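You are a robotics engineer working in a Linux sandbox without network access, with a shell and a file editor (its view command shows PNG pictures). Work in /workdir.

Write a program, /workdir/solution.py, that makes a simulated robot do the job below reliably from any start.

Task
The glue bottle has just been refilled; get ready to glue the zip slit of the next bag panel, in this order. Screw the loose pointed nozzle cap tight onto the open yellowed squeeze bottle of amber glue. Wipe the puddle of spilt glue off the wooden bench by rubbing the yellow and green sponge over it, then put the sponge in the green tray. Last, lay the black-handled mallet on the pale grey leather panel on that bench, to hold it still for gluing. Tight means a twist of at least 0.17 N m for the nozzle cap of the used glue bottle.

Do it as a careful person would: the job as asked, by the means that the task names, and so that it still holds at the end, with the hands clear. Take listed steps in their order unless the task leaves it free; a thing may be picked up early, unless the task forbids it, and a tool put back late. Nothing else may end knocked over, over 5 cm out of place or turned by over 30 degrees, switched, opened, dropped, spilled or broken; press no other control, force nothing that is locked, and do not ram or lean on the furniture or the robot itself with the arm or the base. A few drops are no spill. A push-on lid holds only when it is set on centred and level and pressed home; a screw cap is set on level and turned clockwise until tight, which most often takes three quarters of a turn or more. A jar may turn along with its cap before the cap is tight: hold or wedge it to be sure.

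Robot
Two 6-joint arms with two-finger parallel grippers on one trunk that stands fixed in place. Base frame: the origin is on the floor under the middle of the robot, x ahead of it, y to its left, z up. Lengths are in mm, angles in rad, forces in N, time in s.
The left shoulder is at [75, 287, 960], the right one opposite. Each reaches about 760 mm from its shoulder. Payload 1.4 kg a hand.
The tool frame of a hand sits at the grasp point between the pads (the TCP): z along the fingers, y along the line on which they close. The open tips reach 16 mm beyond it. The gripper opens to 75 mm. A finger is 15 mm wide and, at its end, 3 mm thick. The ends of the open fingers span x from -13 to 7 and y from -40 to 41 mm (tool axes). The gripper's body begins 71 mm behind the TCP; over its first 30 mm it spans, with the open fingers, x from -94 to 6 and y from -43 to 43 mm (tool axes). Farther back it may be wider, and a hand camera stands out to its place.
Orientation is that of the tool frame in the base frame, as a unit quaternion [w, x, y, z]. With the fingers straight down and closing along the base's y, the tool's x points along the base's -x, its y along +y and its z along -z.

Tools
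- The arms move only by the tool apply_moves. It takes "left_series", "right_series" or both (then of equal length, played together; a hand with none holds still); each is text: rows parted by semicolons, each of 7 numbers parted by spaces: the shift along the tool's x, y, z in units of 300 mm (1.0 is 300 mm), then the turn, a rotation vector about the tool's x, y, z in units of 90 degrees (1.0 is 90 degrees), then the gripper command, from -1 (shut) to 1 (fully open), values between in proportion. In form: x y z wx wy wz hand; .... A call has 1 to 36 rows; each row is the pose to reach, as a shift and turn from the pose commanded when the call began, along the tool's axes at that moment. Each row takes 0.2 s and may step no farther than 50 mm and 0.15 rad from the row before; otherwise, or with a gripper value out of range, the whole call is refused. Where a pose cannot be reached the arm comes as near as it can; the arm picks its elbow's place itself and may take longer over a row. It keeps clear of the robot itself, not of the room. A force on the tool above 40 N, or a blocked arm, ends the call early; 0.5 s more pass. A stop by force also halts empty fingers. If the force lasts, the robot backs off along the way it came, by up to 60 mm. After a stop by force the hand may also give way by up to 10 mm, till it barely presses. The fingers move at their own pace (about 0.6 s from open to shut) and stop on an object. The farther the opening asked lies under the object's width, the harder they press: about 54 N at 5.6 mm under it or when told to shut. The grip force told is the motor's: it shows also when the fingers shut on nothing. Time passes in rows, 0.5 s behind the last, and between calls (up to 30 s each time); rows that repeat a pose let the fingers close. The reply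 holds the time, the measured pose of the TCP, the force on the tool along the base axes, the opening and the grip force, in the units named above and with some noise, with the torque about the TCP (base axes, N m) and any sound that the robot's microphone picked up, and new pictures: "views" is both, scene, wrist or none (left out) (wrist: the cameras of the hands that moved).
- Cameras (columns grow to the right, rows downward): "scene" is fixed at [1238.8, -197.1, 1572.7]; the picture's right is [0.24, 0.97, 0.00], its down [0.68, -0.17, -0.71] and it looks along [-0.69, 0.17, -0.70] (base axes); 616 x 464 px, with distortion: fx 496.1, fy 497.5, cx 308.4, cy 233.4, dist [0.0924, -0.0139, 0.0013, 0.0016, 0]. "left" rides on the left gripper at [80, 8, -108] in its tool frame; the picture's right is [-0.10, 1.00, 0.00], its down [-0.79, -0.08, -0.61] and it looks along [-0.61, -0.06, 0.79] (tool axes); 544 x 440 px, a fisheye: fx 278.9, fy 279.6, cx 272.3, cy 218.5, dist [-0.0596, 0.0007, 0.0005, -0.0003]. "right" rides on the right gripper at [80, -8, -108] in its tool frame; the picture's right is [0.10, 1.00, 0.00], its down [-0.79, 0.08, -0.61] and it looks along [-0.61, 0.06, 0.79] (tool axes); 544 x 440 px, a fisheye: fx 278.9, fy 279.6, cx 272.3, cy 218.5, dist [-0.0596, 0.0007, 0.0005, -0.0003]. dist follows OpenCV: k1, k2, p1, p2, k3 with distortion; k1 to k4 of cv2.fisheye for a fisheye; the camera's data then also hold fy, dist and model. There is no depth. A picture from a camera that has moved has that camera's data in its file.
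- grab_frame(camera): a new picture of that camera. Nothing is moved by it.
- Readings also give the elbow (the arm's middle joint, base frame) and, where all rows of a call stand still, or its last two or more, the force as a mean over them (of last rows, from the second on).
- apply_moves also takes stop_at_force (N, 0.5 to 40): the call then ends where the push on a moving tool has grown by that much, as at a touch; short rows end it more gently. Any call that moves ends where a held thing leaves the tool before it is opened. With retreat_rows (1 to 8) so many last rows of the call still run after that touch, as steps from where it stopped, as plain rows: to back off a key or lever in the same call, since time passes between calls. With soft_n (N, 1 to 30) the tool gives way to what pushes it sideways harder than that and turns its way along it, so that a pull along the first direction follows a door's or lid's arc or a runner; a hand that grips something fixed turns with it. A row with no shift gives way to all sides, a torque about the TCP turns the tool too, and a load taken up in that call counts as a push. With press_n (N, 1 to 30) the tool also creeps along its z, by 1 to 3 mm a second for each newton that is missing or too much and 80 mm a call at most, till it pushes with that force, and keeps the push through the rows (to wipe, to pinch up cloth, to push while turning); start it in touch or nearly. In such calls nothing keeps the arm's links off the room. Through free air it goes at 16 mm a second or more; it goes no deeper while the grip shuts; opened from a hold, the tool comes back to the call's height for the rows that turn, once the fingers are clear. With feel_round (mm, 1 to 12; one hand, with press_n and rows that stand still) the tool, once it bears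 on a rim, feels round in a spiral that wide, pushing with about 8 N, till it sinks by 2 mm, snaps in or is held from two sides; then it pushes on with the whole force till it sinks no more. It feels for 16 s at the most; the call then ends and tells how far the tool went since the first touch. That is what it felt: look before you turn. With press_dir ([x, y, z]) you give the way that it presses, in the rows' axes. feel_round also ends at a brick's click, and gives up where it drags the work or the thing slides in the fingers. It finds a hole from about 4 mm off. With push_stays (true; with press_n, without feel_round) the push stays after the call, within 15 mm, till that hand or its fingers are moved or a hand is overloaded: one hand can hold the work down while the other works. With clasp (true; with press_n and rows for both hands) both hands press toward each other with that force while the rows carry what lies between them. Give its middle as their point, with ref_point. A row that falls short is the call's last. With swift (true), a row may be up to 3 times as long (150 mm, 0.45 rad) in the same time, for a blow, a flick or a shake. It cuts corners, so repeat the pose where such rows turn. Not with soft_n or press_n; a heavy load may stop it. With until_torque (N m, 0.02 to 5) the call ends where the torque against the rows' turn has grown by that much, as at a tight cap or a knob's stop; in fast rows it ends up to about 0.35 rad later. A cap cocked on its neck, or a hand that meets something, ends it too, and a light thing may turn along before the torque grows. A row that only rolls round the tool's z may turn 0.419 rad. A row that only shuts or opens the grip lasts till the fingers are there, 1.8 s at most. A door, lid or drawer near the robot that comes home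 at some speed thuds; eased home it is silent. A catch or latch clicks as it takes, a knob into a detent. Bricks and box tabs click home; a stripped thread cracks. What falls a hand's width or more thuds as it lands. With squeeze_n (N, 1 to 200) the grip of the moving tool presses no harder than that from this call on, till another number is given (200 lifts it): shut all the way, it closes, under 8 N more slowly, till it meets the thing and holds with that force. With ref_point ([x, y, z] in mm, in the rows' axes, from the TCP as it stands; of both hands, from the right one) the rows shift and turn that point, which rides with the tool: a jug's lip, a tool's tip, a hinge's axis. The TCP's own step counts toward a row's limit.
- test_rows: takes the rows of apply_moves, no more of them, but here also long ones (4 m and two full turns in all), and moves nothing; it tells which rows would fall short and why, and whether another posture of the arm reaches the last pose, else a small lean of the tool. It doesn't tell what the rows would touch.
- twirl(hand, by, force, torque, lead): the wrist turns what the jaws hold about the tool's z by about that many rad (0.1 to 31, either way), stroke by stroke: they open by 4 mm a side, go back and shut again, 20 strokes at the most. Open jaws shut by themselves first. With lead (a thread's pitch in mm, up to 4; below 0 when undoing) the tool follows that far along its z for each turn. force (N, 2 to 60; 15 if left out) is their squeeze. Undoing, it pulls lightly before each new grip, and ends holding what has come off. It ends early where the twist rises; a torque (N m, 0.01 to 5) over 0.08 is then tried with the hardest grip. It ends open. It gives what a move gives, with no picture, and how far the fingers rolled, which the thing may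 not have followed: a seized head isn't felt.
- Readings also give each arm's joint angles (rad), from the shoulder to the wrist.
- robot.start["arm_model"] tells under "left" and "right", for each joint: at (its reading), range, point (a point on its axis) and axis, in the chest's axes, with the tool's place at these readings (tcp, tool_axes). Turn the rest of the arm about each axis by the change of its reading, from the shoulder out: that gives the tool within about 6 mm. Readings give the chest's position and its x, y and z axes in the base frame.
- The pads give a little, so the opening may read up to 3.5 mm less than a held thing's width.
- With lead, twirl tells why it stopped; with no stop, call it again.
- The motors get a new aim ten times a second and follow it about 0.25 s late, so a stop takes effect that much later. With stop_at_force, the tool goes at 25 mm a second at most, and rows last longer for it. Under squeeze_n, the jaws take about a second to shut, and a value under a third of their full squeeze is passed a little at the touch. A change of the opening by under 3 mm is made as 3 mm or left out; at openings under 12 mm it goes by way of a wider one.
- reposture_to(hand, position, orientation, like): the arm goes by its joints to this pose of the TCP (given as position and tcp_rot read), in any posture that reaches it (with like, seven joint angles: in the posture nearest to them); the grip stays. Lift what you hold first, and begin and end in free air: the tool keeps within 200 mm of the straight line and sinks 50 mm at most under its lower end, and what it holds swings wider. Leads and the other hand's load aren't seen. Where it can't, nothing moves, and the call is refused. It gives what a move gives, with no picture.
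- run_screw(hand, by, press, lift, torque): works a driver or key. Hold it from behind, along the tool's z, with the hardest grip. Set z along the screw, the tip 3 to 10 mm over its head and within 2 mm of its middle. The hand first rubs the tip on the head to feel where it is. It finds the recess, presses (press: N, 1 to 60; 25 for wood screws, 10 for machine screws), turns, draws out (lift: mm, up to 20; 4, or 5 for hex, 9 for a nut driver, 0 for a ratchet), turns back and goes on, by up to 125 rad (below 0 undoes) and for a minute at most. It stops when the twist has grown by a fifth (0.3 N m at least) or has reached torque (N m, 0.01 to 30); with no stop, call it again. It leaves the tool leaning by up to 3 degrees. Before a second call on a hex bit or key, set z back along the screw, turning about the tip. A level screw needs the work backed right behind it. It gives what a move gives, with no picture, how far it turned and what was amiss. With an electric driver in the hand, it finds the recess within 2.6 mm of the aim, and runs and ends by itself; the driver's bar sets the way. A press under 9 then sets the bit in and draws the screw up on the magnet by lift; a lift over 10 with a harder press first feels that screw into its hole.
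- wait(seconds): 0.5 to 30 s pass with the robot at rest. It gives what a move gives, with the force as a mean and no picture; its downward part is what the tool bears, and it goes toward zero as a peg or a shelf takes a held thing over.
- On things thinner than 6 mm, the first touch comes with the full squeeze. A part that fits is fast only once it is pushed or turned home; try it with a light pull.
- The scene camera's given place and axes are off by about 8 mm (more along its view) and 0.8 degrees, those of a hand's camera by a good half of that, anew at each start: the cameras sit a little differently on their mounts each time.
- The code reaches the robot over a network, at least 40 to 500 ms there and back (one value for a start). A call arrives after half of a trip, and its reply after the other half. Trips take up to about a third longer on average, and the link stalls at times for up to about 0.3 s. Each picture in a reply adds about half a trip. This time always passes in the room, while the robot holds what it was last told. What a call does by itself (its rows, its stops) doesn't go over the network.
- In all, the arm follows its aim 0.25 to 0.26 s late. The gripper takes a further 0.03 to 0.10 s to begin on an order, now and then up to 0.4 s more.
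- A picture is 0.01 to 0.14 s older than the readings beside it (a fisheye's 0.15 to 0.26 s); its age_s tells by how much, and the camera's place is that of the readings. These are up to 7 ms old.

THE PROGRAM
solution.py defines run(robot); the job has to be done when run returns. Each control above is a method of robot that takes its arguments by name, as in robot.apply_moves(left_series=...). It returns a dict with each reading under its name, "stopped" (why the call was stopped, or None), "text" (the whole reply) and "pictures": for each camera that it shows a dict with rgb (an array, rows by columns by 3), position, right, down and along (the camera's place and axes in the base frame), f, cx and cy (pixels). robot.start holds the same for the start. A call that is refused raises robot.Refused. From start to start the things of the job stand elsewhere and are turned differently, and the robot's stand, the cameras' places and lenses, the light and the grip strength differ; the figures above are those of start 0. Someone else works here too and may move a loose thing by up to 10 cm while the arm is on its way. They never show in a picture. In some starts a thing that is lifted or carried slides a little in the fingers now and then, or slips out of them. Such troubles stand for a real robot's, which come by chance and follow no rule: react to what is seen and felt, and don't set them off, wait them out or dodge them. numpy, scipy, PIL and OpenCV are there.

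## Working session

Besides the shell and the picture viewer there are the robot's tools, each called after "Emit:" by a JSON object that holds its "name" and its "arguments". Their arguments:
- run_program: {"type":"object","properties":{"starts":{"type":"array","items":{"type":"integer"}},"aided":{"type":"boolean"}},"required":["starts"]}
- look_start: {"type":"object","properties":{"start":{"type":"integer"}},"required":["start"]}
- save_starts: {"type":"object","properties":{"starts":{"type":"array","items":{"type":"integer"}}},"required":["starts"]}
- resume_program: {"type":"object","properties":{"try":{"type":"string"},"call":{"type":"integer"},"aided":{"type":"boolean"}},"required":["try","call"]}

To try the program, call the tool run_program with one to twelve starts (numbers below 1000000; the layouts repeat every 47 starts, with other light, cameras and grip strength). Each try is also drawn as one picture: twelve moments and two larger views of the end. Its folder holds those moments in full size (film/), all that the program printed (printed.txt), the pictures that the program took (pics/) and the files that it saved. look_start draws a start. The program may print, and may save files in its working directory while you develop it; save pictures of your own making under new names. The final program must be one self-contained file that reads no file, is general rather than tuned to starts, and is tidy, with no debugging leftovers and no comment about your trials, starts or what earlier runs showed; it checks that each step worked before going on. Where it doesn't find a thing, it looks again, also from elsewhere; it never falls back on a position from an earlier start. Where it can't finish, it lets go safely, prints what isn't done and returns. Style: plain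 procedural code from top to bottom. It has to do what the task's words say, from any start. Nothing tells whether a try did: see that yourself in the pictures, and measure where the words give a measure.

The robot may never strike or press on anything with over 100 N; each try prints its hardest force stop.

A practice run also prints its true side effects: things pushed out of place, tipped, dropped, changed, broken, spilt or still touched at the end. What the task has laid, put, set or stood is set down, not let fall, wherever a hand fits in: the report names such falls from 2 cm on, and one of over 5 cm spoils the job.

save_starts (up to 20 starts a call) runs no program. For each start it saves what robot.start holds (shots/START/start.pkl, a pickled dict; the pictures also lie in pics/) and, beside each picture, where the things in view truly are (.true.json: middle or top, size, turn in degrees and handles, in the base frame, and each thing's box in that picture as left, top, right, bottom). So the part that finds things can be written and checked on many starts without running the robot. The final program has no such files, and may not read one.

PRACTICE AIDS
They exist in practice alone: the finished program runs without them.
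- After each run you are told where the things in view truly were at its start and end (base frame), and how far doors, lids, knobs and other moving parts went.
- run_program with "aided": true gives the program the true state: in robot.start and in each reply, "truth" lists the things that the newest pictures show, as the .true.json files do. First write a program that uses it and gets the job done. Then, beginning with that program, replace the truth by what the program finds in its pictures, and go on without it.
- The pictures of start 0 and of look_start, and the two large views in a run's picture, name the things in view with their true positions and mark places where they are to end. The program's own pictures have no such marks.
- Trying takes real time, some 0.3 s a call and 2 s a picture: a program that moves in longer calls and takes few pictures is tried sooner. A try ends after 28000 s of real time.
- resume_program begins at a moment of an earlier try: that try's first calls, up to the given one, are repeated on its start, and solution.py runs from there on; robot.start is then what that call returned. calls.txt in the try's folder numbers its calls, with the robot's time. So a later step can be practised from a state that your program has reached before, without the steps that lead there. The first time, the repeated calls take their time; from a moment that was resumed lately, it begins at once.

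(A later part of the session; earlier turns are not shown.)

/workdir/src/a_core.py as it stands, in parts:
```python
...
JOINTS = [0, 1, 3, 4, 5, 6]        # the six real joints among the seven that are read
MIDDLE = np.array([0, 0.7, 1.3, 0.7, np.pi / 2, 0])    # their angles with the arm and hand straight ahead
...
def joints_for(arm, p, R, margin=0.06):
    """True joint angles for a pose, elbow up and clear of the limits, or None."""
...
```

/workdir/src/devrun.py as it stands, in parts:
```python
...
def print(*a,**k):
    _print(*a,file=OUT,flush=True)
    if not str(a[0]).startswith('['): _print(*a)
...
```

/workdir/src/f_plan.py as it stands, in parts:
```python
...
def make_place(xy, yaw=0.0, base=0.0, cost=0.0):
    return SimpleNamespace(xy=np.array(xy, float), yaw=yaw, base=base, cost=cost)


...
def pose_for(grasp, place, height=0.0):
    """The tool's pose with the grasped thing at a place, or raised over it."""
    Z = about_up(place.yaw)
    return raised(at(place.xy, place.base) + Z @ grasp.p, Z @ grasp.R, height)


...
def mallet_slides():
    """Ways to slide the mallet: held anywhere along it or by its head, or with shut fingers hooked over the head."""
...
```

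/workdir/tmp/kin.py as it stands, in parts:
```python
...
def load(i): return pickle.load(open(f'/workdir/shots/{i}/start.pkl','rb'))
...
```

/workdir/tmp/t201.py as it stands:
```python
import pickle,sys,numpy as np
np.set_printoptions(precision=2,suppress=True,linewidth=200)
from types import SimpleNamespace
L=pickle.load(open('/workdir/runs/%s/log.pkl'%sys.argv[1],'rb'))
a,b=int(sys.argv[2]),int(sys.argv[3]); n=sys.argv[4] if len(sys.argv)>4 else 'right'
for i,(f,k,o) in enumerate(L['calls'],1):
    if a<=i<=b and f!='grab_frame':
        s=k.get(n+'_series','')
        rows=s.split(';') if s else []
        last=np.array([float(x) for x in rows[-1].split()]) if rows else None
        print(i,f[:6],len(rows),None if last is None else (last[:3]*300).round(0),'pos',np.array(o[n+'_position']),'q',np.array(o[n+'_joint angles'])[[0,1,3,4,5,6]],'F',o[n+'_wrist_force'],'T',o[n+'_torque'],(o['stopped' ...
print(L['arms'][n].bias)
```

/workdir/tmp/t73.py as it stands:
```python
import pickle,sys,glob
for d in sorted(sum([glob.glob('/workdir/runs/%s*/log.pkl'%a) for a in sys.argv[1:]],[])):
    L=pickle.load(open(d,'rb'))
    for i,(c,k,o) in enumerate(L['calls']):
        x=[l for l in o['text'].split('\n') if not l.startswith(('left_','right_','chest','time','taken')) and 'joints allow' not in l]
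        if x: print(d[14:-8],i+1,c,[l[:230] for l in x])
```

Emit:
{"name": "run_program", "arguments": {"starts": [1001,837,839,825,828,809]}}

```text
start 1001: the program ran to its end; ended at 615 s after 344 calls; force stops 4, the hardest at 40 N; side effects: none; picture: runs/063_start1001/film.png
truly, at the start (base frame, mm): used glue bottle middle [456.0, -46.0, 819.0], turned 175.0 degrees; sponge middle [418.0, 196.0, 776.0]; tray for finished tags top [575.0, 428.0, 763.0], turned 50.0 degrees; two-faced mallet middle [618.0, -212.0, 772.0], turned -129.0 degrees; top panel of the left pile middle [650.0, 64.0, 763.0], its own corners [[611.0, 179.0, 764.0], [549.0, -3.0, 762.0], [674.0, -46.0, 763.0], [736.0, 136.0, 762.0]], 100% lying open; nozzle cap of the used glue bottle middle [440.0, -260.0, 793.0], turned -90.0 degrees
truly, at the end (base frame, mm): used glue bottle middle [456.0, -46.0, 819.0], turned 173.0 degrees; sponge middle [573.0, 425.0, 780.0]; tray for finished tags top [575.0, 428.0, 763.0], turned 50.0 degrees; two-faced mallet middle [644.0, 101.0, 773.0], turned 160.0 degrees; top panel of the left pile middle [650.0, 64.0, 761.0], its own corners [[611.0, 179.0, 761.0], [549.0, -3.0, 761.0], [675.0, -46.0, 761.0], [736.0, 136.0, 761.0]], 100% lying open; tray for finished tags middle [575.0, 428.0, 772.0], turned 50.0 degrees; glue brush middle [485.0, -676.0, 765.0], turned -87.0 degrees; lid of the glue pot middle [510.0, -750.0, 818.0], turned -90.0 degrees; glue pot middle [510.0, -750.0, 791.0], turned -90.0 degrees; nozzle cap of the used glue bottle middle [456.0, -46.0, 898.0], turned -143.0 degrees; nozzle cap of the new glue bottle middle [650.0, -750.0, 898.0], turned -70.0 degrees; crepe rubber block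 middle [690.0, -670.0, 769.0], turned -70.0 degrees; blunt bone folder middle [770.0, -529.0, 763.0], turned -78.0 degrees; pencil middle [730.0, 460.0, 764.0], turned -80.0 degrees; new glue bottle middle [650.0, -750.0, 819.0], turned -70.0 degrees
truly, parts that move: drying fan speed dial turns from 0 (shut) to 120 (open) degrees: 0 at the start, 0 to 0 on the way, 0 at the end
the right arm stopped: stopped in row 7 (right hand): the force on the tool passed its limit at 40 N (the readings are from after the stop); the commanded pose is now the measured one; trying again
Done: cap tight, spill wiped, sponge in the tray, mallet on the panel.

start 837: the program ran to its end; ended at 603 s after 346 calls; force stops 0; side effects: none; picture: runs/063_start837/film.png
truly, at the start (base frame, mm): used glue bottle middle [434.0, -238.0, 819.0], turned -147.0 degrees; sponge middle [474.0, 135.0, 776.0]; tray for finished tags top [537.0, 417.0, 763.0], turned 122.0 degrees; two-faced mallet middle [653.0, -306.0, 772.0], turned -56.0 degrees; top panel of the left pile middle [650.0, 14.0, 763.0], its own corners [[611.0, 128.0, 764.0], [549.0, -53.0, 762.0], [674.0, -96.0, 763.0], [736.0, 86.0, 762.0]], 100% lying open; nozzle cap of the used glue bottle middle [440.0, -310.0, 793.0], turned -90.0 degrees; glue brush middle [485.0, -726.0, 765.0], turned -87.0 degrees; lid of the glue pot middle [510.0, -800.0, 818.0], turned -90.0 degrees
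truly, at the end (base frame, mm): used glue bottle middle [435.0, -239.0, 819.0], turned -149.0 degrees; sponge middle [532.0, 412.0, 780.0]; tray for finished tags top [537.0, 417.0, 763.0], turned 122.0 degrees; two-faced mallet middle [642.0, 46.0, 773.0], turned 161.0 degrees; top panel of the left pile middle [650.0, 13.0, 761.0], its own corners [[611.0, 128.0, 761.0], [548.0, -53.0, 761.0], [673.0, -96.0, 761.0], [737.0, 85.0, 761.0]], 100% lying open; nozzle cap of the used glue bottle middle [435.0, -239.0, 898.0], turned -159.0 degrees; tray for finished tags middle [537.0, 417.0, 772.0], turned 122.0 degrees; glue brush middle [485.0, -726.0, 765.0], turned -87.0 degrees; lid of the glue pot middle [510.0, -800.0, 818.0], turned -90.0 degrees; pencil middle [730.0, 410.0, 764.0], turned -80.0 degrees; glue pot middle [510.0, -800.0, 791.0], turned -90.0 degrees; blunt bone folder middle [770.0, -579.0, 763.0], turned -78.0 degrees; nozzle cap of the new glue bottle middle [650.0, -800.0, 898.0], turned -70.0 degrees
truly, parts that move: drying fan vanes turns from 0 (shut) to 180 (open) degrees: 0 at the start, 0 to 0 on the way, 0 at the end
Done: cap tight, spill wiped, sponge in the tray, mallet on the panel.

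start 839: the program ran to its end; ended at 712 s after 310 calls; force stops 0; side effects: none; picture: runs/063_start839/film.png
truly, at the start (base frame, mm): used glue bottle middle [501.0, -171.0, 819.0], turned 24.0 degrees; sponge middle [486.0, 111.0, 776.0]; tray for finished tags top [606.0, 340.0, 763.0], turned 177.0 degrees; two-faced mallet middle [731.0, -274.0, 772.0], turned 61.0 degrees; top panel of the left pile middle [700.0, 14.0, 763.0], its own corners [[661.0, 128.0, 764.0], [599.0, -53.0, 762.0], [724.0, -96.0, 763.0], [786.0, 86.0, 762.0]], 100% lying open; nozzle cap of the used glue bottle middle [490.0, -310.0, 793.0], turned -90.0 degrees; glue brush middle [535.0, -726.0, 765.0], turned -87.0 degrees
truly, at the end (base frame, mm): used glue bottle middle [499.0, -171.0, 819.0], turned 24.0 degrees; sponge middle [602.0, 338.0, 780.0]; tray for finished tags top [606.0, 340.0, 763.0], turned 177.0 degrees; two-faced mallet middle [691.0, 42.0, 773.0], turned 160.0 degrees; top panel of the left pile middle [702.0, 14.0, 761.0], its own corners [[661.0, 129.0, 761.0], [601.0, -53.0, 761.0], [727.0, -95.0, 761.0], [787.0, 87.0, 761.0]], 100% lying open; nozzle cap of the used glue bottle middle [499.0, -171.0, 898.0], turned -152.0 degrees; tray for finished tags middle [606.0, 340.0, 772.0], turned 177.0 degrees; glue brush middle [535.0, -726.0, 765.0], turned -87.0 degrees; lid of the glue pot middle [560.0, -800.0, 818.0], turned -90.0 degrees; glue pot middle [560.0, -800.0, 791.0], turned -90.0 degrees
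truly, parts that move: drying fan speed dial turns from 0 (shut) to 120 (open) degrees: 0 at the start, 0 to 0 on the way, 0 at the end
Done: cap tight, spill wiped, sponge in the tray, mallet on the panel.

start 825: the program ran to its end; ended at 482 s after 277 calls; force stops 0; side effects: none; picture: runs/063_start825/film.png
truly, at the start (base frame, mm): used glue bottle middle [447.0, -160.0, 819.0], turned -156.0 degrees; sponge middle [418.0, 204.0, 776.0]; tray for finished tags top [513.0, 434.0, 763.0], turned -149.0 degrees; two-faced mallet middle [549.0, -395.0, 772.0], turned 11.0 degrees; top panel of the left pile middle [650.0, 64.0, 763.0], its own corners [[611.0, 178.0, 764.0], [549.0, -3.0, 762.0], [674.0, -46.0, 763.0], [736.0, 136.0, 762.0]], 100% lying open; nozzle cap of the used glue bottle middle [440.0, -260.0, 793.0], turned -90.0 degrees; glue brush middle [485.0, -676.0, 765.0], turned -87.0 degrees; lid of the glue pot middle [510.0, -750.0, 818.0], turned -90.0 degrees; glue pot middle [510.0, -750.0, 791.0], turned -90.0 degrees
truly, at the end (base frame, mm): used glue bottle middle [443.0, -161.0, 819.0], turned -159.0 degrees; sponge middle [511.0, 432.0, 780.0]; tray for finished tags top [513.0, 434.0, 763.0], turned -149.0 degrees; two-faced mallet middle [653.0, 81.0, 773.0], turned 146.0 degrees; top panel of the left pile middle [649.0, 64.0, 761.0], its own corners [[611.0, 178.0, 762.0], [548.0, -3.0, 761.0], [673.0, -46.0, 761.0], [736.0, 135.0, 761.0]], 100% lying open; tray for finished tags middle [513.0, 434.0, 772.0], turned -149.0 degrees; nozzle cap of the used glue bottle middle [443.0, -161.0, 898.0], turned -156.0 degrees; glue brush middle [485.0, -676.0, 765.0], turned -87.0 degrees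; lid of the glue pot middle [510.0, -750.0, 818.0], turned -90.0 degrees; glue pot middle [510.0, -750.0, 791.0], turned -90.0 degrees; nozzle cap of the new glue bottle middle [650.0, -750.0, 898.0], turned -70.0 degrees; pencil middle [730.0, 460.0, 764.0], turned -80.0 degrees; crepe rubber block middle [690.0, -670.0, 769.0], turned -70.0 degrees; new glue bottle middle [650.0, -750.0, 819.0], turned -70.0 degrees; blunt bone folder middle [770.0, -529.0, 763.0], turned -78.0 degrees; steel star stamp middle [480.0, -819.0, 767.0], turned -90.0 degrees
Done: cap tight, spill wiped, sponge in the tray, mallet on the panel.

start 828: the program ran to its end; ended at 621 s after 373 calls; force stops 0; side effects: none; picture: runs/063_start828/film.png
truly, at the start (base frame, mm): used glue bottle middle [516.0, -208.0, 819.0], turned 128.0 degrees; sponge middle [465.0, 173.0, 776.0]; tray for finished tags top [509.0, 460.0, 763.0], turned -143.0 degrees; two-faced mallet middle [821.0, -299.0, 772.0], turned 84.0 degrees; top panel of the left pile middle [650.0, 64.0, 763.0], its own corners [[611.0, 178.0, 764.0], [549.0, -3.0, 762.0], [674.0, -46.0, 763.0], [736.0, 136.0, 762.0]], 100% lying open; nozzle cap of the used glue bottle middle [440.0, -260.0, 793.0], turned -90.0 degrees; glue brush middle [485.0, -676.0, 765.0], turned -87.0 degrees; lid of the glue pot middle [510.0, -750.0, 818.0], turned -90.0 degrees; glue pot middle [510.0, -750.0, 791.0], turned -90.0 degrees
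truly, at the end (base frame, mm): used glue bottle middle [513.0, -213.0, 819.0], turned 129.0 degrees; sponge middle [507.0, 459.0, 780.0]; tray for finished tags top [509.0, 460.0, 763.0], turned -143.0 degrees; two-faced mallet middle [655.0, 80.0, 773.0], turned 145.0 degrees; top panel of the left pile middle [649.0, 63.0, 761.0], its own corners [[610.0, 178.0, 762.0], [548.0, -3.0, 761.0], [673.0, -46.0, 761.0], [736.0, 135.0, 761.0]], 100% lying open; tray for finished tags middle [509.0, 460.0, 772.0], turned -143.0 degrees; nozzle cap of the used glue bottle middle [513.0, -213.0, 898.0], turned -129.0 degrees; glue brush middle [485.0, -676.0, 765.0], turned -87.0 degrees; lid of the glue pot middle [510.0, -750.0, 818.0], turned -90.0 degrees; glue pot middle [510.0, -750.0, 791.0], turned -90.0 degrees; nozzle cap of the new glue bottle middle [650.0, -750.0, 898.0], turned -70.0 degrees; pencil middle [730.0, 460.0, 764.0], turned -80.0 degrees; crepe rubber block middle [690.0, -670.0, 769.0], turned -70.0 degrees; new glue bottle middle [650.0, -750.0, 819.0], turned -70.0 degrees; blunt bone folder middle [770.0, -529.0, 763.0], turned -78.0 degrees; steel star stamp middle [480.0, -819.0, 767.0], turned -90.0 degrees
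Done: cap tight, spill wiped, sponge in the tray, mallet on the panel.

start 809: the program ran to its end; ended at 587 s after 349 calls; force stops 0; side effects: none; picture: runs/063_start809/film.png
truly, at the start (base frame, mm): used glue bottle middle [549.0, -225.0, 819.0], turned -128.0 degrees; sponge middle [477.0, 214.0, 776.0]; tray for finished tags top [479.0, 400.0, 763.0], turned 84.0 degrees; two-faced mallet middle [828.0, -248.0, 772.0], turned 111.0 degrees; top panel of the left pile middle [700.0, 14.0, 763.0], its own corners [[661.0, 128.0, 764.0], [599.0, -53.0, 762.0], [724.0, -96.0, 763.0], [786.0, 86.0, 762.0]], 100% lying open; nozzle cap of the used glue bottle middle [490.0, -310.0, 793.0], turned -90.0 degrees; tray for finished tags middle [479.0, 400.0, 772.0], turned 84.0 degrees; glue brush middle [535.0, -726.0, 765.0], turned -87.0 degrees
truly, at the end (base frame, mm): used glue bottle middle [550.0, -224.0, 819.0], turned -129.0 degrees; sponge middle [473.0, 399.0, 780.0]; tray for finished tags top [479.0, 400.0, 763.0], turned 84.0 degrees; two-faced mallet middle [694.0, 48.0, 773.0], turned 160.0 degrees; top panel of the left pile middle [702.0, 14.0, 761.0], its own corners [[661.0, 128.0, 761.0], [602.0, -55.0, 761.0], [728.0, -95.0, 761.0], [787.0, 87.0, 761.0]], 100% lying open; tray for finished tags middle [479.0, 400.0, 772.0], turned 84.0 degrees; nozzle cap of the used glue bottle middle [550.0, -224.0, 898.0], turned -177.0 degrees; glue brush middle [535.0, -726.0, 765.0], turned -87.0 degrees; lid of the glue pot middle [560.0, -800.0, 818.0], turned -90.0 degrees; glue pot middle [560.0, -800.0, 791.0], turned -90.0 degrees
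Done: cap tight, spill wiped, sponge in the tray, mallet on the panel.
```

```bash
cd /workdir && awk '/sponge_in_tray/{f=1} f' runs/063_start1001/out.txt | cut -c1-240 | grep -v "route left\|bias left" | head -44; python tmp/t73.py 063 | grep "stopped\|heard\|reach" | cut -c1-200; python tmp/t85.py 063 061 2>&1 | cut -c1-200; cat tmp/t103.py
```

```text
[263] sponge_in_tray  -> True  
[263] usable  -> [G(mallet p[-46.   2.  24.] z[ 0.57 -0.2  -0.79] c12.0), G(mallet p[-43.   0.  20.] z[ 0.66  0.   -0.75] c9.4), G(mallet p[-47.   2.  24.] z[ 0.66 -0.18 -0.73] c9.0), G(mallet p[-111.   38.   24.] z[ 0.17 -0.72 -0.67] c11.5
[264] route right [ 641. -355.   89.] lift 0.00
[266]    bias right [-3.1  4.3 -0.8  2.3  3.   0.5] 244
[267] check_on [mallet] [view(right,True), view(scene,True)] -> 8.67 mal=0.35/0.63 bot=0.26/0.76 tra!-0.07 pan=0.65 | mal:0.43/0.69 now P([ 596.8 -236.4] 142 b0 s0.57 f0.72 v0.94) true  1.6s
[267] best_slide  -> [G(mallet p[-37.  -0.  20.] z[-0.62  0.   -0.79] c1.4), [P([ 596.8 -236.4] 142 b0), P([ 556.8 -236.4] 122 b0), P([ 556.8 -236.4] 102 b0), P([ 556.8 -236.4] 82 b0)]]  
[268] route right [ 602. -240.   90.] lift 0.00
[270]    bias right [ 5.   0.4  0.5  0.8 -1.7  0.6] 326
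[271] check_on [mallet] [view(right,True), view(scene,True)] -> 9.20 mal=0.38/0.71 bot!-0.00/0.24 tra!0.00 pan!0.11 | mal:0.44/0.72 now P([ 602.4 -233.7] 139 b0 s0.57 f0.72 v0.94) true  
[273] lower right G(mallet p[-37.  -0.  20.] z[-0.62  0.   -0.79] c1.4) P([ 602.4 -233.7] 139 b0 s0.57 f0.72 v0.94) [55, 42] -> 40.38 tcp[ 618.  -246.4   60.3] op44.2 F[-10.3, -1.8, -0.1]  
[274]    bias right [-0.6  3.7  1.4 -0.2 -0.4  0.8] 279
[275] check_on [mallet] [view(right,True), view(scene,True)] -> 1.07 mal=0.55/0.72 bot!-0.06/0.35 tra!0.00 pan!0.03 | mal:0.56/0.68 now P([ 601.9 -234. ] 139 b0 s0.57 f0.72 v0.94) true  
[281] lower right G(mallet p[-37.  -0.  20.] z[-0.62  0.   -0.79] c1.4) P([ 601.9 -234. ] 139 b0 s0.57 f0.72 v0.94) [30, 20, 10, 0] -> -0.24 tcp[ 629.5 -258.4   19.7] op44.2 F[-4.5, -1.0, 1.3]  
[282] shut_on right G(mallet p[-37.  -0.  20.] z[-0.62  0.   -0.79] c1.4) -> None tcp[ 629.8 -258.3   19.7] op13.3 F[-2.5, -0.3, 0.6]  
[285] let_go right P([ 604.3 -234. ] 83 b0) -> None tcp[ 593.2 -272.    19.7] op43.0 F[0.6, -2.5, 3.9] 
[287] anchor right -> None adrift False 
the right arm stopped: stopped in row 7 (right hand): the force on the tool passed its limit at 40 N (the readings are from after the stop); the commanded pose is now the measured one; trying again
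[290] anchor right -> None adrift False 
[296] anchor right -> None adrift False 
[299] anchor right -> None adrift False 
[305] route right [ 400. -100.  235.] lift 0.07
[307]    bias right [ 2.5 -2.5  1.7 -1.   0.  -1.2] 460
[307] route right [ 520. -220.  235.] lift 0.00
[309]    bias right [-1.3  3.3 -0.7  1.1  0.1  1.8] 519
[309] route right [ 400. -440.  235.] lift 0.00
[311]    bias right [ 2.2  0.6 -0.6  0.2  0.7 -0.7] 507
[312] cap_on_bottle  -> True None 
[312] take_stock  -> None bottleP([445.9 -59.2] 0 b0 s0.42 f0.69 v0.95) true 
 trayP([577.4 405.1] 47 b0 s0.77 f1.00 v0.97) true 
 panelP([634.7  45. ] 69 b0 s0.88 f1.00 v0.97) true 
 malletP([ 588.2 -240.1] 82 b0 s0.55 f0.73 v0.94) true 
 capP([445.9 -59.2] 0 b106) true 
[] 4.2s
[312] usable  -> [G(mallet p[-46.   2.  24.] z[ 0.57 -0.2  -0.79] c12.0), G(mallet p[-43.   0.  20.] z[ 0.66  0.   -0.75] c9.4), G(mallet p[-47.   2.  24.] z[ 0.66 -0.18 -0.73] c9.0), G(mallet p[-111.   38.   24.] z[ 0.17 -0.72 -0.67] c11.5
[313] route right [ 510. -339.   90.] lift 0.00
[315]    bias right [ 0.3 -3.9  1.2  0.2 -0.3 -0.8] 277
[316] check_on [mallet] [view(right,True), view(scene,True)] -> 7.55 mal=0.39/0.61 bot!0.00/0.00 tra!0.00 pan=0.63 | mal:0.44/0.71 now P([ 583.3 -239.8] 85 b0 s0.55 f0.73 v0.94) true  
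[318] lower right G(mallet p[-109.   31.   20.] z[ 0.   -0.64 -0.77] c4.3) P([ 583.3 -239.8] 85 b0 s0.55 f0.73 v0.94) [55, 42] -> 39.56 tcp[ 526.4 -344.8   59.3] op53.6 F[-5.5, 0.4, 1.6]  
[319]    bias right [ 0.4  2.2  0.6 -0.4  0.1 -0. ] 182
[320] check_on [mallet] [view(right,True), view(scene,True)] -> 2.73 mal=0.24/0.63 bot!0.00/0.00 tra!0.00 pan=0.56 | mal:- now P([ 583.6 -237.3] 84 b0 s0.55 f0.73 v0.94) true  
[326] lower right G(mallet p[-109.   31.   20.] z[ 0.   -0.64 -0.77] c4.3) P([ 583.6 -237.3] 84 b0 s0.55 f0.73 v0.94) [30, 20, 10, 0] -> -1.62 tcp[ 540.8 -342.9   18.1] op53.6 F[-2.0, 1.0, 2.4]  
[328] shut_on right G(mallet p[-109.   31.   20.] z[ 0.   -0.64 -0.77] c4.3) -> None tcp[ 540.9 -342.4   17. ] op30.6 F[-0.7, -0.4, 3.3]  
[329] check_hold right -> None tcp[ 506.4 -340.4   87.6] op30.4 F[3.9, -0.7, -3.6] 
[329] route right [560. -11.  52.] lift 0.30
063_start1001 286 apply_moves ['stops so far: 1, the hardest at 40 N', 'stopped in row 7 (right hand): the force on the tool passed its limit at 40 N (the readings are from after the stop); the comman
063_start1001 289 apply_moves ['stops so far: 2, the hardest at 40 N', 'stopped in row 3 (right hand): the force on the tool passed its limit at 40 N (the readings are from after the stop); the comman
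063_start1001 295 apply_moves ['stops so far: 3, the hardest at 40 N', 'stopped in row 3 (right hand): the force on the tool passed its limit at 40 N (the readings are from after the stop); the comman
063_start1001 298 apply_moves ['stops so far: 4, the hardest at 40 N', 'stopped in row 3 (right hand): the force on the tool passed its limit at 40 N (the readings are from after the stop); the comman
061_start1001 turns 0.53 lean ['-11'] tips 110 109 110 110 110 110 110 110 111 110
061_start802 turns 0.50 lean ['-11'] tips 111 110 110 111 110 109
061_start806 turns 0.49 lean ['-11'] tips 111 110 110 110 110 112
061_start807 turns 0.53 lean ['-11'] tips 109 110 110 110 109 109
061_start808 turns 0.51 lean ['0'] tips 108 111 110 109 110 110 111 111
061_start822 turns 1.51 lean ['0'] tips 109 110 111 110 110 110 110 110 110 109 111 110 111 111
063_start1001 turns 0.50 lean ['0'] tips 109 110 109 110 110 110 110 110 112
063_start809 turns 1.49 lean ['12'] tips 108 108 109 109 113 112 108 108 113
063_start825 turns 0.51 lean ['-11'] tips 111 111 110 110 110 110 112 110
063_start828 turns 1.51 lean ['-22'] tips 111 110 109 110 109 110 109 109 110 110 111 111 110 110 108 109 110 110
063_start837 turns 0.50 lean ['-11'] tips 111 111 112 111 110 110 111 111
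063_start839 turns 0.51 lean ['0'] tips 110 110 110 110 111 110 111
exec(open('/workdir/tmp/off.py').read())
import re
ims=[]
for d in sorted(sum([glob.glob('/workdir/runs/'+a+'*') for a in sys.argv[1:]],[])):
    d=d.split('/')[-1]; t=open('/workdir/runs/'+d+'/out.txt').read()
    ms=re.findall(r'\[(\d+)\] glue_left +-> (\S+)',t)
    if not ms: continue
    L=loadlog(d); m=re.findall(r'panelP\(\[([^\]]*)\] (-?\d+)',t)[0]; mid=np.array(m[0].split(),float)+spin([-78,175],np.radians(float(m[1])))
    print(d,[r for c,r in ms]); g=lattice(mid,110,1.0)
    for c,r in ms[1:]:
        c=int(c); vs=[[v for v in L['V'] if v.name=='left' and v.call<=c][-1],L['by'][c]]
        for v in vs:
            im=sample(v.rgb[:,:,::-1].copy(),project(v,at(g,0)))[::-1,::-1].copy(); cv2.putText(im,d[9:]+' '+r,(2,12),0,0.4,(255,255,255),1); ims.append(cv2.resize(im,(190,190)))
grid(ims,8)
```

```bash
cd /workdir && python tmp/t201.py 063_start1001 279 305 | cut -c1-200; python - <<'EOF'
import pickle,numpy as np
from types import SimpleNamespace
L=pickle.load(open('/workdir/runs/063_start1001/log.pkl','rb'))
for i in (286,289,295):
    print(i); 
    for r in L['calls'][i-1][1]['right_series'].split(';'):
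        v=np.array(r.split(),float); print('  ',(v[:3]*300).round(1),(v[3:6]*90).round(1))
EOF
```

```text
279 apply_ 2 [ 4. -1.  5.] pos [ 649.  -235.6  796.3] q [0.2  1.09 1.01 0.5  2.06 0.72] F [-0.8, 0.8, 0.9] T [0.03, 0.03, -0.02]  
280 apply_ 2 [3. 1. 3.] pos [ 649.1 -235.4  790.6] q [0.2  1.09 1.01 0.48 2.06 0.73] F [1.5, 0.7, 2.4] T [-0.01, 0.11, 0.02]  
281 apply_ 2 [-3.  1. -2.] pos [ 648.8 -235.2  790.8] q [0.2  1.09 1.02 0.48 2.06 0.72] F [-4.5, -1.0, 1.3] T [0.06, 0.01, 0.0]  
282 apply_ 4 [0. 0. 0.] pos [ 649.1 -235.   790.8] q [0.2  1.09 1.02 0.48 2.06 0.72] F [-2.5, -0.3, 0.6] T [0.03, 0.08, -0.04]  
283 apply_ 14 [ 57. -67. -29.] pos [ 600.9 -249.4  803.2] q [0.22 1.25 0.59 1.29 2.22 1.91] F [-20.7, -7.1, 1.3] T [0.33, -1.44, -0.26]  
284 apply_ 3 [  5. -22.   9.] pos [ 613.8 -246.8  791.3] q [0.22 1.31 0.53 1.26 2.23 1.93] F [-21.9, -9.8, 0.7] T [0.54, -2.73, -0.16]  
285 apply_ 4 [0. 0. 0.] pos [ 611.1 -248.2  783.9] q [0.22 1.33 0.52 1.28 2.23 1.95] F [0.6, -2.5, 3.9] T [0.13, -0.91, 0.05]  
286 apply_ 7 [-27.  70. -52.] pos [ 618.  -248.4  787.8] q [0.22 1.32 0.53 1.24 2.24 1.94] F [8.3, 3.4, 0.0] T [0.04, 0.13, -0.01] stopped in row 7 (right hand): the force on the tool passed  
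287 repost 0 None pos [ 620.6 -247.6  794.3] q [0.22 1.31 0.53 1.24 2.24 1.94] F [-13.0, -4.5, 0.9] T [0.06, -0.04, -0.01]  
288 apply_ 4 [0. 0. 0.] pos [ 620.  -248.4  793.3] q [0.22 1.31 0.52 1.24 2.24 1.94] F [-7.8, -1.2, 1.0] T [-0.02, -0.05, 0.01]  
289 apply_ 3 [-12.   6. -16.] pos [ 621. -249.  793.] q [0.22 1.31 0.54 1.23 2.25 1.93] F [-7.4, -2.6, -1.8] T [-0.01, 0.04, 0.01] stopped in row 3 (right hand): the force on the tool passed  
290 repost 0 None pos [ 620.  -248.3  787.4] q [0.22 1.32 0.53 1.23 2.25 1.93] F [11.1, 3.3, 0.3] T [0.07, 0.14, -0.01]  
291 apply_ 0 None pos [ 621.4 -248.1  790. ] q [0.22 1.31 0.54 1.22 2.25 1.93] F [8.0, 1.8, -0.2] T [0.0, 0.09, 0.0]  
292 apply_ 0 None pos [ 621.4 -248.2  790. ] q [0.22 1.31 0.54 1.22 2.25 1.93] F [8.1, 2.8, -1.9] T [0.06, 0.02, -0.02]  
293 apply_ 0 None pos [ 621.3 -248.2  789.9] q [0.22 1.31 0.54 1.22 2.25 1.93] F [7.7, 3.2, -0.3] T [0.0, 0.06, 0.02]  
294 apply_ 4 [0. 0. 0.] pos [ 621.3 -248.2  789.9] q [0.22 1.31 0.54 1.22 2.25 1.93] F [7.3, 1.7, -0.5] T [-0.01, 0.06, -0.02]  
295 apply_ 3 [-11.   8. -18.] pos [ 626.2 -246.8  798.7] q [0.22 1.31 0.51 1.23 2.25 1.93] F [11.8, 3.4, -0.9] T [0.05, 0.17, 0.01] stopped in row 3 (right hand): the force on the tool passed  
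296 repost 0 None pos [ 631.2 -245.2  810.7] q [0.22 1.3  0.49 1.23 2.25 1.93] F [-10.1, -2.3, 1.8] T [0.04, 0.04, 0.02]  
297 apply_ 4 [0. 0. 0.] pos [ 622.1 -247.5  794.2] q [0.22 1.31 0.52 1.24 2.25 1.93] F [-10.7, -3.7, -0.2] T [-0.01, -0.01, 0.01]  
298 apply_ 3 [ -9.  -1. -10.] pos [ 622.2 -247.2  791.4] q [0.22 1.32 0.52 1.23 2.25 1.93] F [11.0, 3.1, -1.8] T [-0.03, 0.0, 0.02] stopped in row 3 (right hand): the force on the tool passed  
299 repost 0 None pos [ 627.  -246.5  801.4] q [0.22 1.3  0.52 1.22 2.25 1.93] F [-4.2, -0.4, -1.0] T [0.01, -0.04, 0.03]  
300 apply_ 0 None pos [ 623.7 -247.   796.7] q [0.22 1.31 0.52 1.23 2.25 1.93] F [-6.6, -1.7, 1.3] T [0.04, -0.04, 0.01]  
302 apply_ 0 None pos [ 623.8 -247.   797. ] q [0.22 1.31 0.52 1.23 2.25 1.93] F [-6.5, -3.0, 1.9] T [0.01, -0.03, 0.02]  
304 apply_ 0 None pos [ 623.9 -246.9  796.9] q [0.22 1.31 0.52 1.23 2.25 1.93] F [-6.0, -2.5, 1.1] T [0.03, -0.02, 0.05]  
[-0.04 -0.    0.02  0.08 -0.    0.04]
286
   [-4.2 14.4 -9. ] [-3.2  0.5  2.4]
   [ -8.4  28.8 -17.9] [-6.4  1.   4.8]
   [-12.7  43.3 -26.9] [-9.7  1.5  7.2]
   [-16.9  57.7 -35.8] [-12.9   2.    9.6]
   [-21.1  72.1 -44.8] [-16.1   2.5  12. ]
   [-27.2  70.2 -52.4] [-15.9   2.4  11.9]
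   [-27.2  70.2 -52.4] [-15.9   2.4  11.9]
289
   [-6.   3.8 -8. ] [-0.  -0.   0.2]
   [-12.    5.9 -16.2] [ 0.1 -0.1  0.1]
   [-12.    5.9 -16.2] [ 0.1 -0.1  0.1]
295
   [-2.   1.3 -4.2] [ 0.1 -0.  -0.1]
   [-11.4   7.5 -17.7] [-0.3  0.1  0.3]
   [-11.4   7.5 -17.7] [-0.3  0.1  0.3]
```

```bash
cd /workdir && cat > tmp/t213.py <<'EOF'
exec(open('/workdir/tmp/off.py').read())
for run,n in (('063_start1001','right'),('054_start732','right'),('054_start745','right'),('053_start711','left'),('056_start792','right')):
    L=pickle.load(open(f'/workdir/runs/{run}/log.pkl','rb')); arm=L['arms'][n]
    print(run,arm.limits.T, arm.links, 'sing',MIDDLE[2]+arm.senses[2]*-np.angle(arm.links[2]/arm.links[1]))
    for i,(f,k,o) in enumerate(L['calls'],1):
        if n+'_series' in k and o[n+'_joint angles'][3]<0.56 and '1001' not in run: print('  ',i,np.array(o[n+'_joint angles'])[JOINTS],o[n+'_position'],o[n+'_wrist_force'],o[n+'_torque'])
    if '1001' in run:
        g=[g for g in mallet_slides() if abs(g.p[0]+37)<1.5 and abs(g.R[0,2]+0.62)<0.02 and abs(g.R[1,2])<0.01][0]
        for xy,yaw in (((601.9,-234),139),((556.8,-236.4),122),((556.8,-236.4),102),((556.8,-236.4),82)):
            print(joints_for(arm,*pose_for(g,make_place(xy,np.radians(yaw))),0.02))
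EOF
python tmp/t213.py
```

```text
063_start1001 [[-2.58 -1.54  0.03 -1.54  0.03 -2.06]
 [ 3.02  2.06  3.05  1.54  3.11  2.06]] [ 19.98-960.1j  170.14-201.89j 247.72 +47.38j  31.66 +66.95j] sing 0.24050568090526858
[0.16 1.08 1.05 0.55 2.07 0.76]
[0.18 0.97 1.26 0.64 2.18 1.11]
[0.19 1.1  0.98 1.04 2.23 1.54]
[0.19 1.32 0.54 1.52 2.19 1.97]
054_start732 [[-2.58 -1.54  0.03 -1.54  0.03 -2.06]
 [ 3.02  2.06  3.05  1.54  3.11  2.06]] [ 20.04-960.j   169.97-201.92j 247.79 +47.36j  31.68 +66.93j] sing 0.2400401794522189
   31 [ 0.08  1.05  0.48  1.41  1.19 -1.04] [575.1, -229.8, 921.7] [-4.4, -0.3, 0.0] [-0.03, -0.03, -0.03]
   34 [ 0.09  1.04  0.53  1.37  1.19 -1.04] [574.7, -226.0, 912.1] [1.3, -1.3, -0.7] [-0.04, 0.01, -0.01]
   35 [ 0.09  1.04  0.54  1.35  1.19 -1.03] [576.1, -224.0, 909.3] [-7.8, -0.4, -2.8] [0.04, -0.11, 0.07]
   49 [0.22 0.99 0.53 1.38 1.86 0.81] [562.9, -205.9, 933.5] [8.1, 0.6, 2.5] [0.06, 0.06, 0.01]
054_start745 [[-2.58 -1.54  0.03 -1.54  0.03 -2.06]
 [ 3.02  2.06  3.05  1.54  3.11  2.06]] [ 20.04-960.1j  170.01-201.93j 247.75 +47.34j  31.64 +66.95j] sing 0.24019456944536688
   299 [ 0.35  1.35  0.49  0.5   1.11 -0.5 ] [668.0, -17.1, 817.3] [-13.5, -5.2, -1.2] [0.06, -0.17, 0.08]
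   300 [ 0.36  1.36  0.56  0.45  1.13 -0.49] [662.8, -18.4, 791.4] [6.6, 1.9, -2.9] [-0.04, 0.02, 0.04]
   302 [ 0.36  1.36  0.55  0.44  1.12 -0.5 ] [667.8, -17.3, 801.2] [-10.9, -5.0, -1.7] [0.02, -0.14, -0.03]
   303 [ 0.35  1.39  0.53  0.44  1.12 -0.5 ] [666.9, -18.4, 788.8] [9.9, 2.8, 2.5] [-0.2, 0.19, -0.02]
   304 [ 0.36  1.39  0.53  0.43  1.1  -0.5 ] [666.1, -14.9, 788.8] [7.8, 1.9, 1.3] [-0.04, 0.08, 0.02]
053_start711 [[-2.58 -1.54  0.03 -1.54  0.03 -2.06]
 [ 3.02  2.06  3.05  1.54  3.11  2.06]] [ 20.03-960.1j  170.08-201.95j 247.71 +47.36j  31.65 +66.93j] sing 0.2402349567799773
   344 [ 0.53  1.28  0.47  1.13  1.47 -0.04] [519.3, 11.2, 804.9] [6.1, -4.1, -0.1] [-0.04, 0.06, 0.05]
   346 [ 0.55  1.2   0.54  1.09  1.5  -0.03] [524.9, 6.9, 831.0] [-3.9, 3.7, -0.3] [0.01, 0.04, -0.07]
   347 [ 0.55  1.25  0.52  1.07  1.51 -0.03] [527.2, 5.7, 811.9] [-6.3, 4.8, 0.3] [-0.02, 0.07, -0.01]
   348 [ 0.55  1.33  0.42  1.11  1.5  -0.03] [527.5, 4.7, 796.9] [-3.7, 1.8, 0.3] [0.0, 0.05, -0.04]
   349 [ 0.55  1.29  0.51  1.01  1.51 -0.03] [535.7, 0.9, 796.3] [9.3, -5.1, -1.9] [0.08, 0.05, -0.03]
   350 [ 0.55  1.3   0.52  1.01  1.5  -0.03] [532.2, 1.9, 785.1] [-0.3, 0.1, 2.9] [0.01, -0.04, -0.01]
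   351 [ 0.55  1.29  0.56  0.98  1.51 -0.03] [531.7, 3.2, 781.1] [-1.2, 1.4, 3.4] [0.0, -0.05, 0.03]
056_start792 [[-2.58 -1.54  0.03 -1.54  0.03 -2.06]
 [ 3.02  2.06  3.05  1.54  3.11  2.06]] [ 19.94-960.j   170.08-201.9j  247.81 +47.36j  31.64 +66.97j] sing 0.24043026113660781
   57 [ 0.36  1.36  0.52  0.48  1.13 -0.52] [666.0, -19.7, 803.3] [-8.1, -2.8, -2.8] [0.0, -0.06, -0.01]
   58 [ 0.36  1.37  0.52  0.48  1.13 -0.52] [665.8, -19.8, 797.8] [-8.1, -4.7, -1.5] [-0.01, -0.03, -0.04]
   59 [ 0.36  1.38  0.51  0.47  1.13 -0.51] [667.3, -17.7, 796.4] [3.4, -0.1, -2.2] [-0.02, 0.01, 0.01]
   60 [ 0.36  1.37  0.56  0.44  1.13 -0.51] [665.1, -20.2, 790.1] [-12.4, -4.3, -0.4] [0.18, -0.11, -0.05]
   61 [ 0.36  1.37  0.55  0.45  1.13 -0.51] [664.8, -19.9, 789.7] [5.3, 1.9, 0.0] [0.04, 0.1, -0.02]
```

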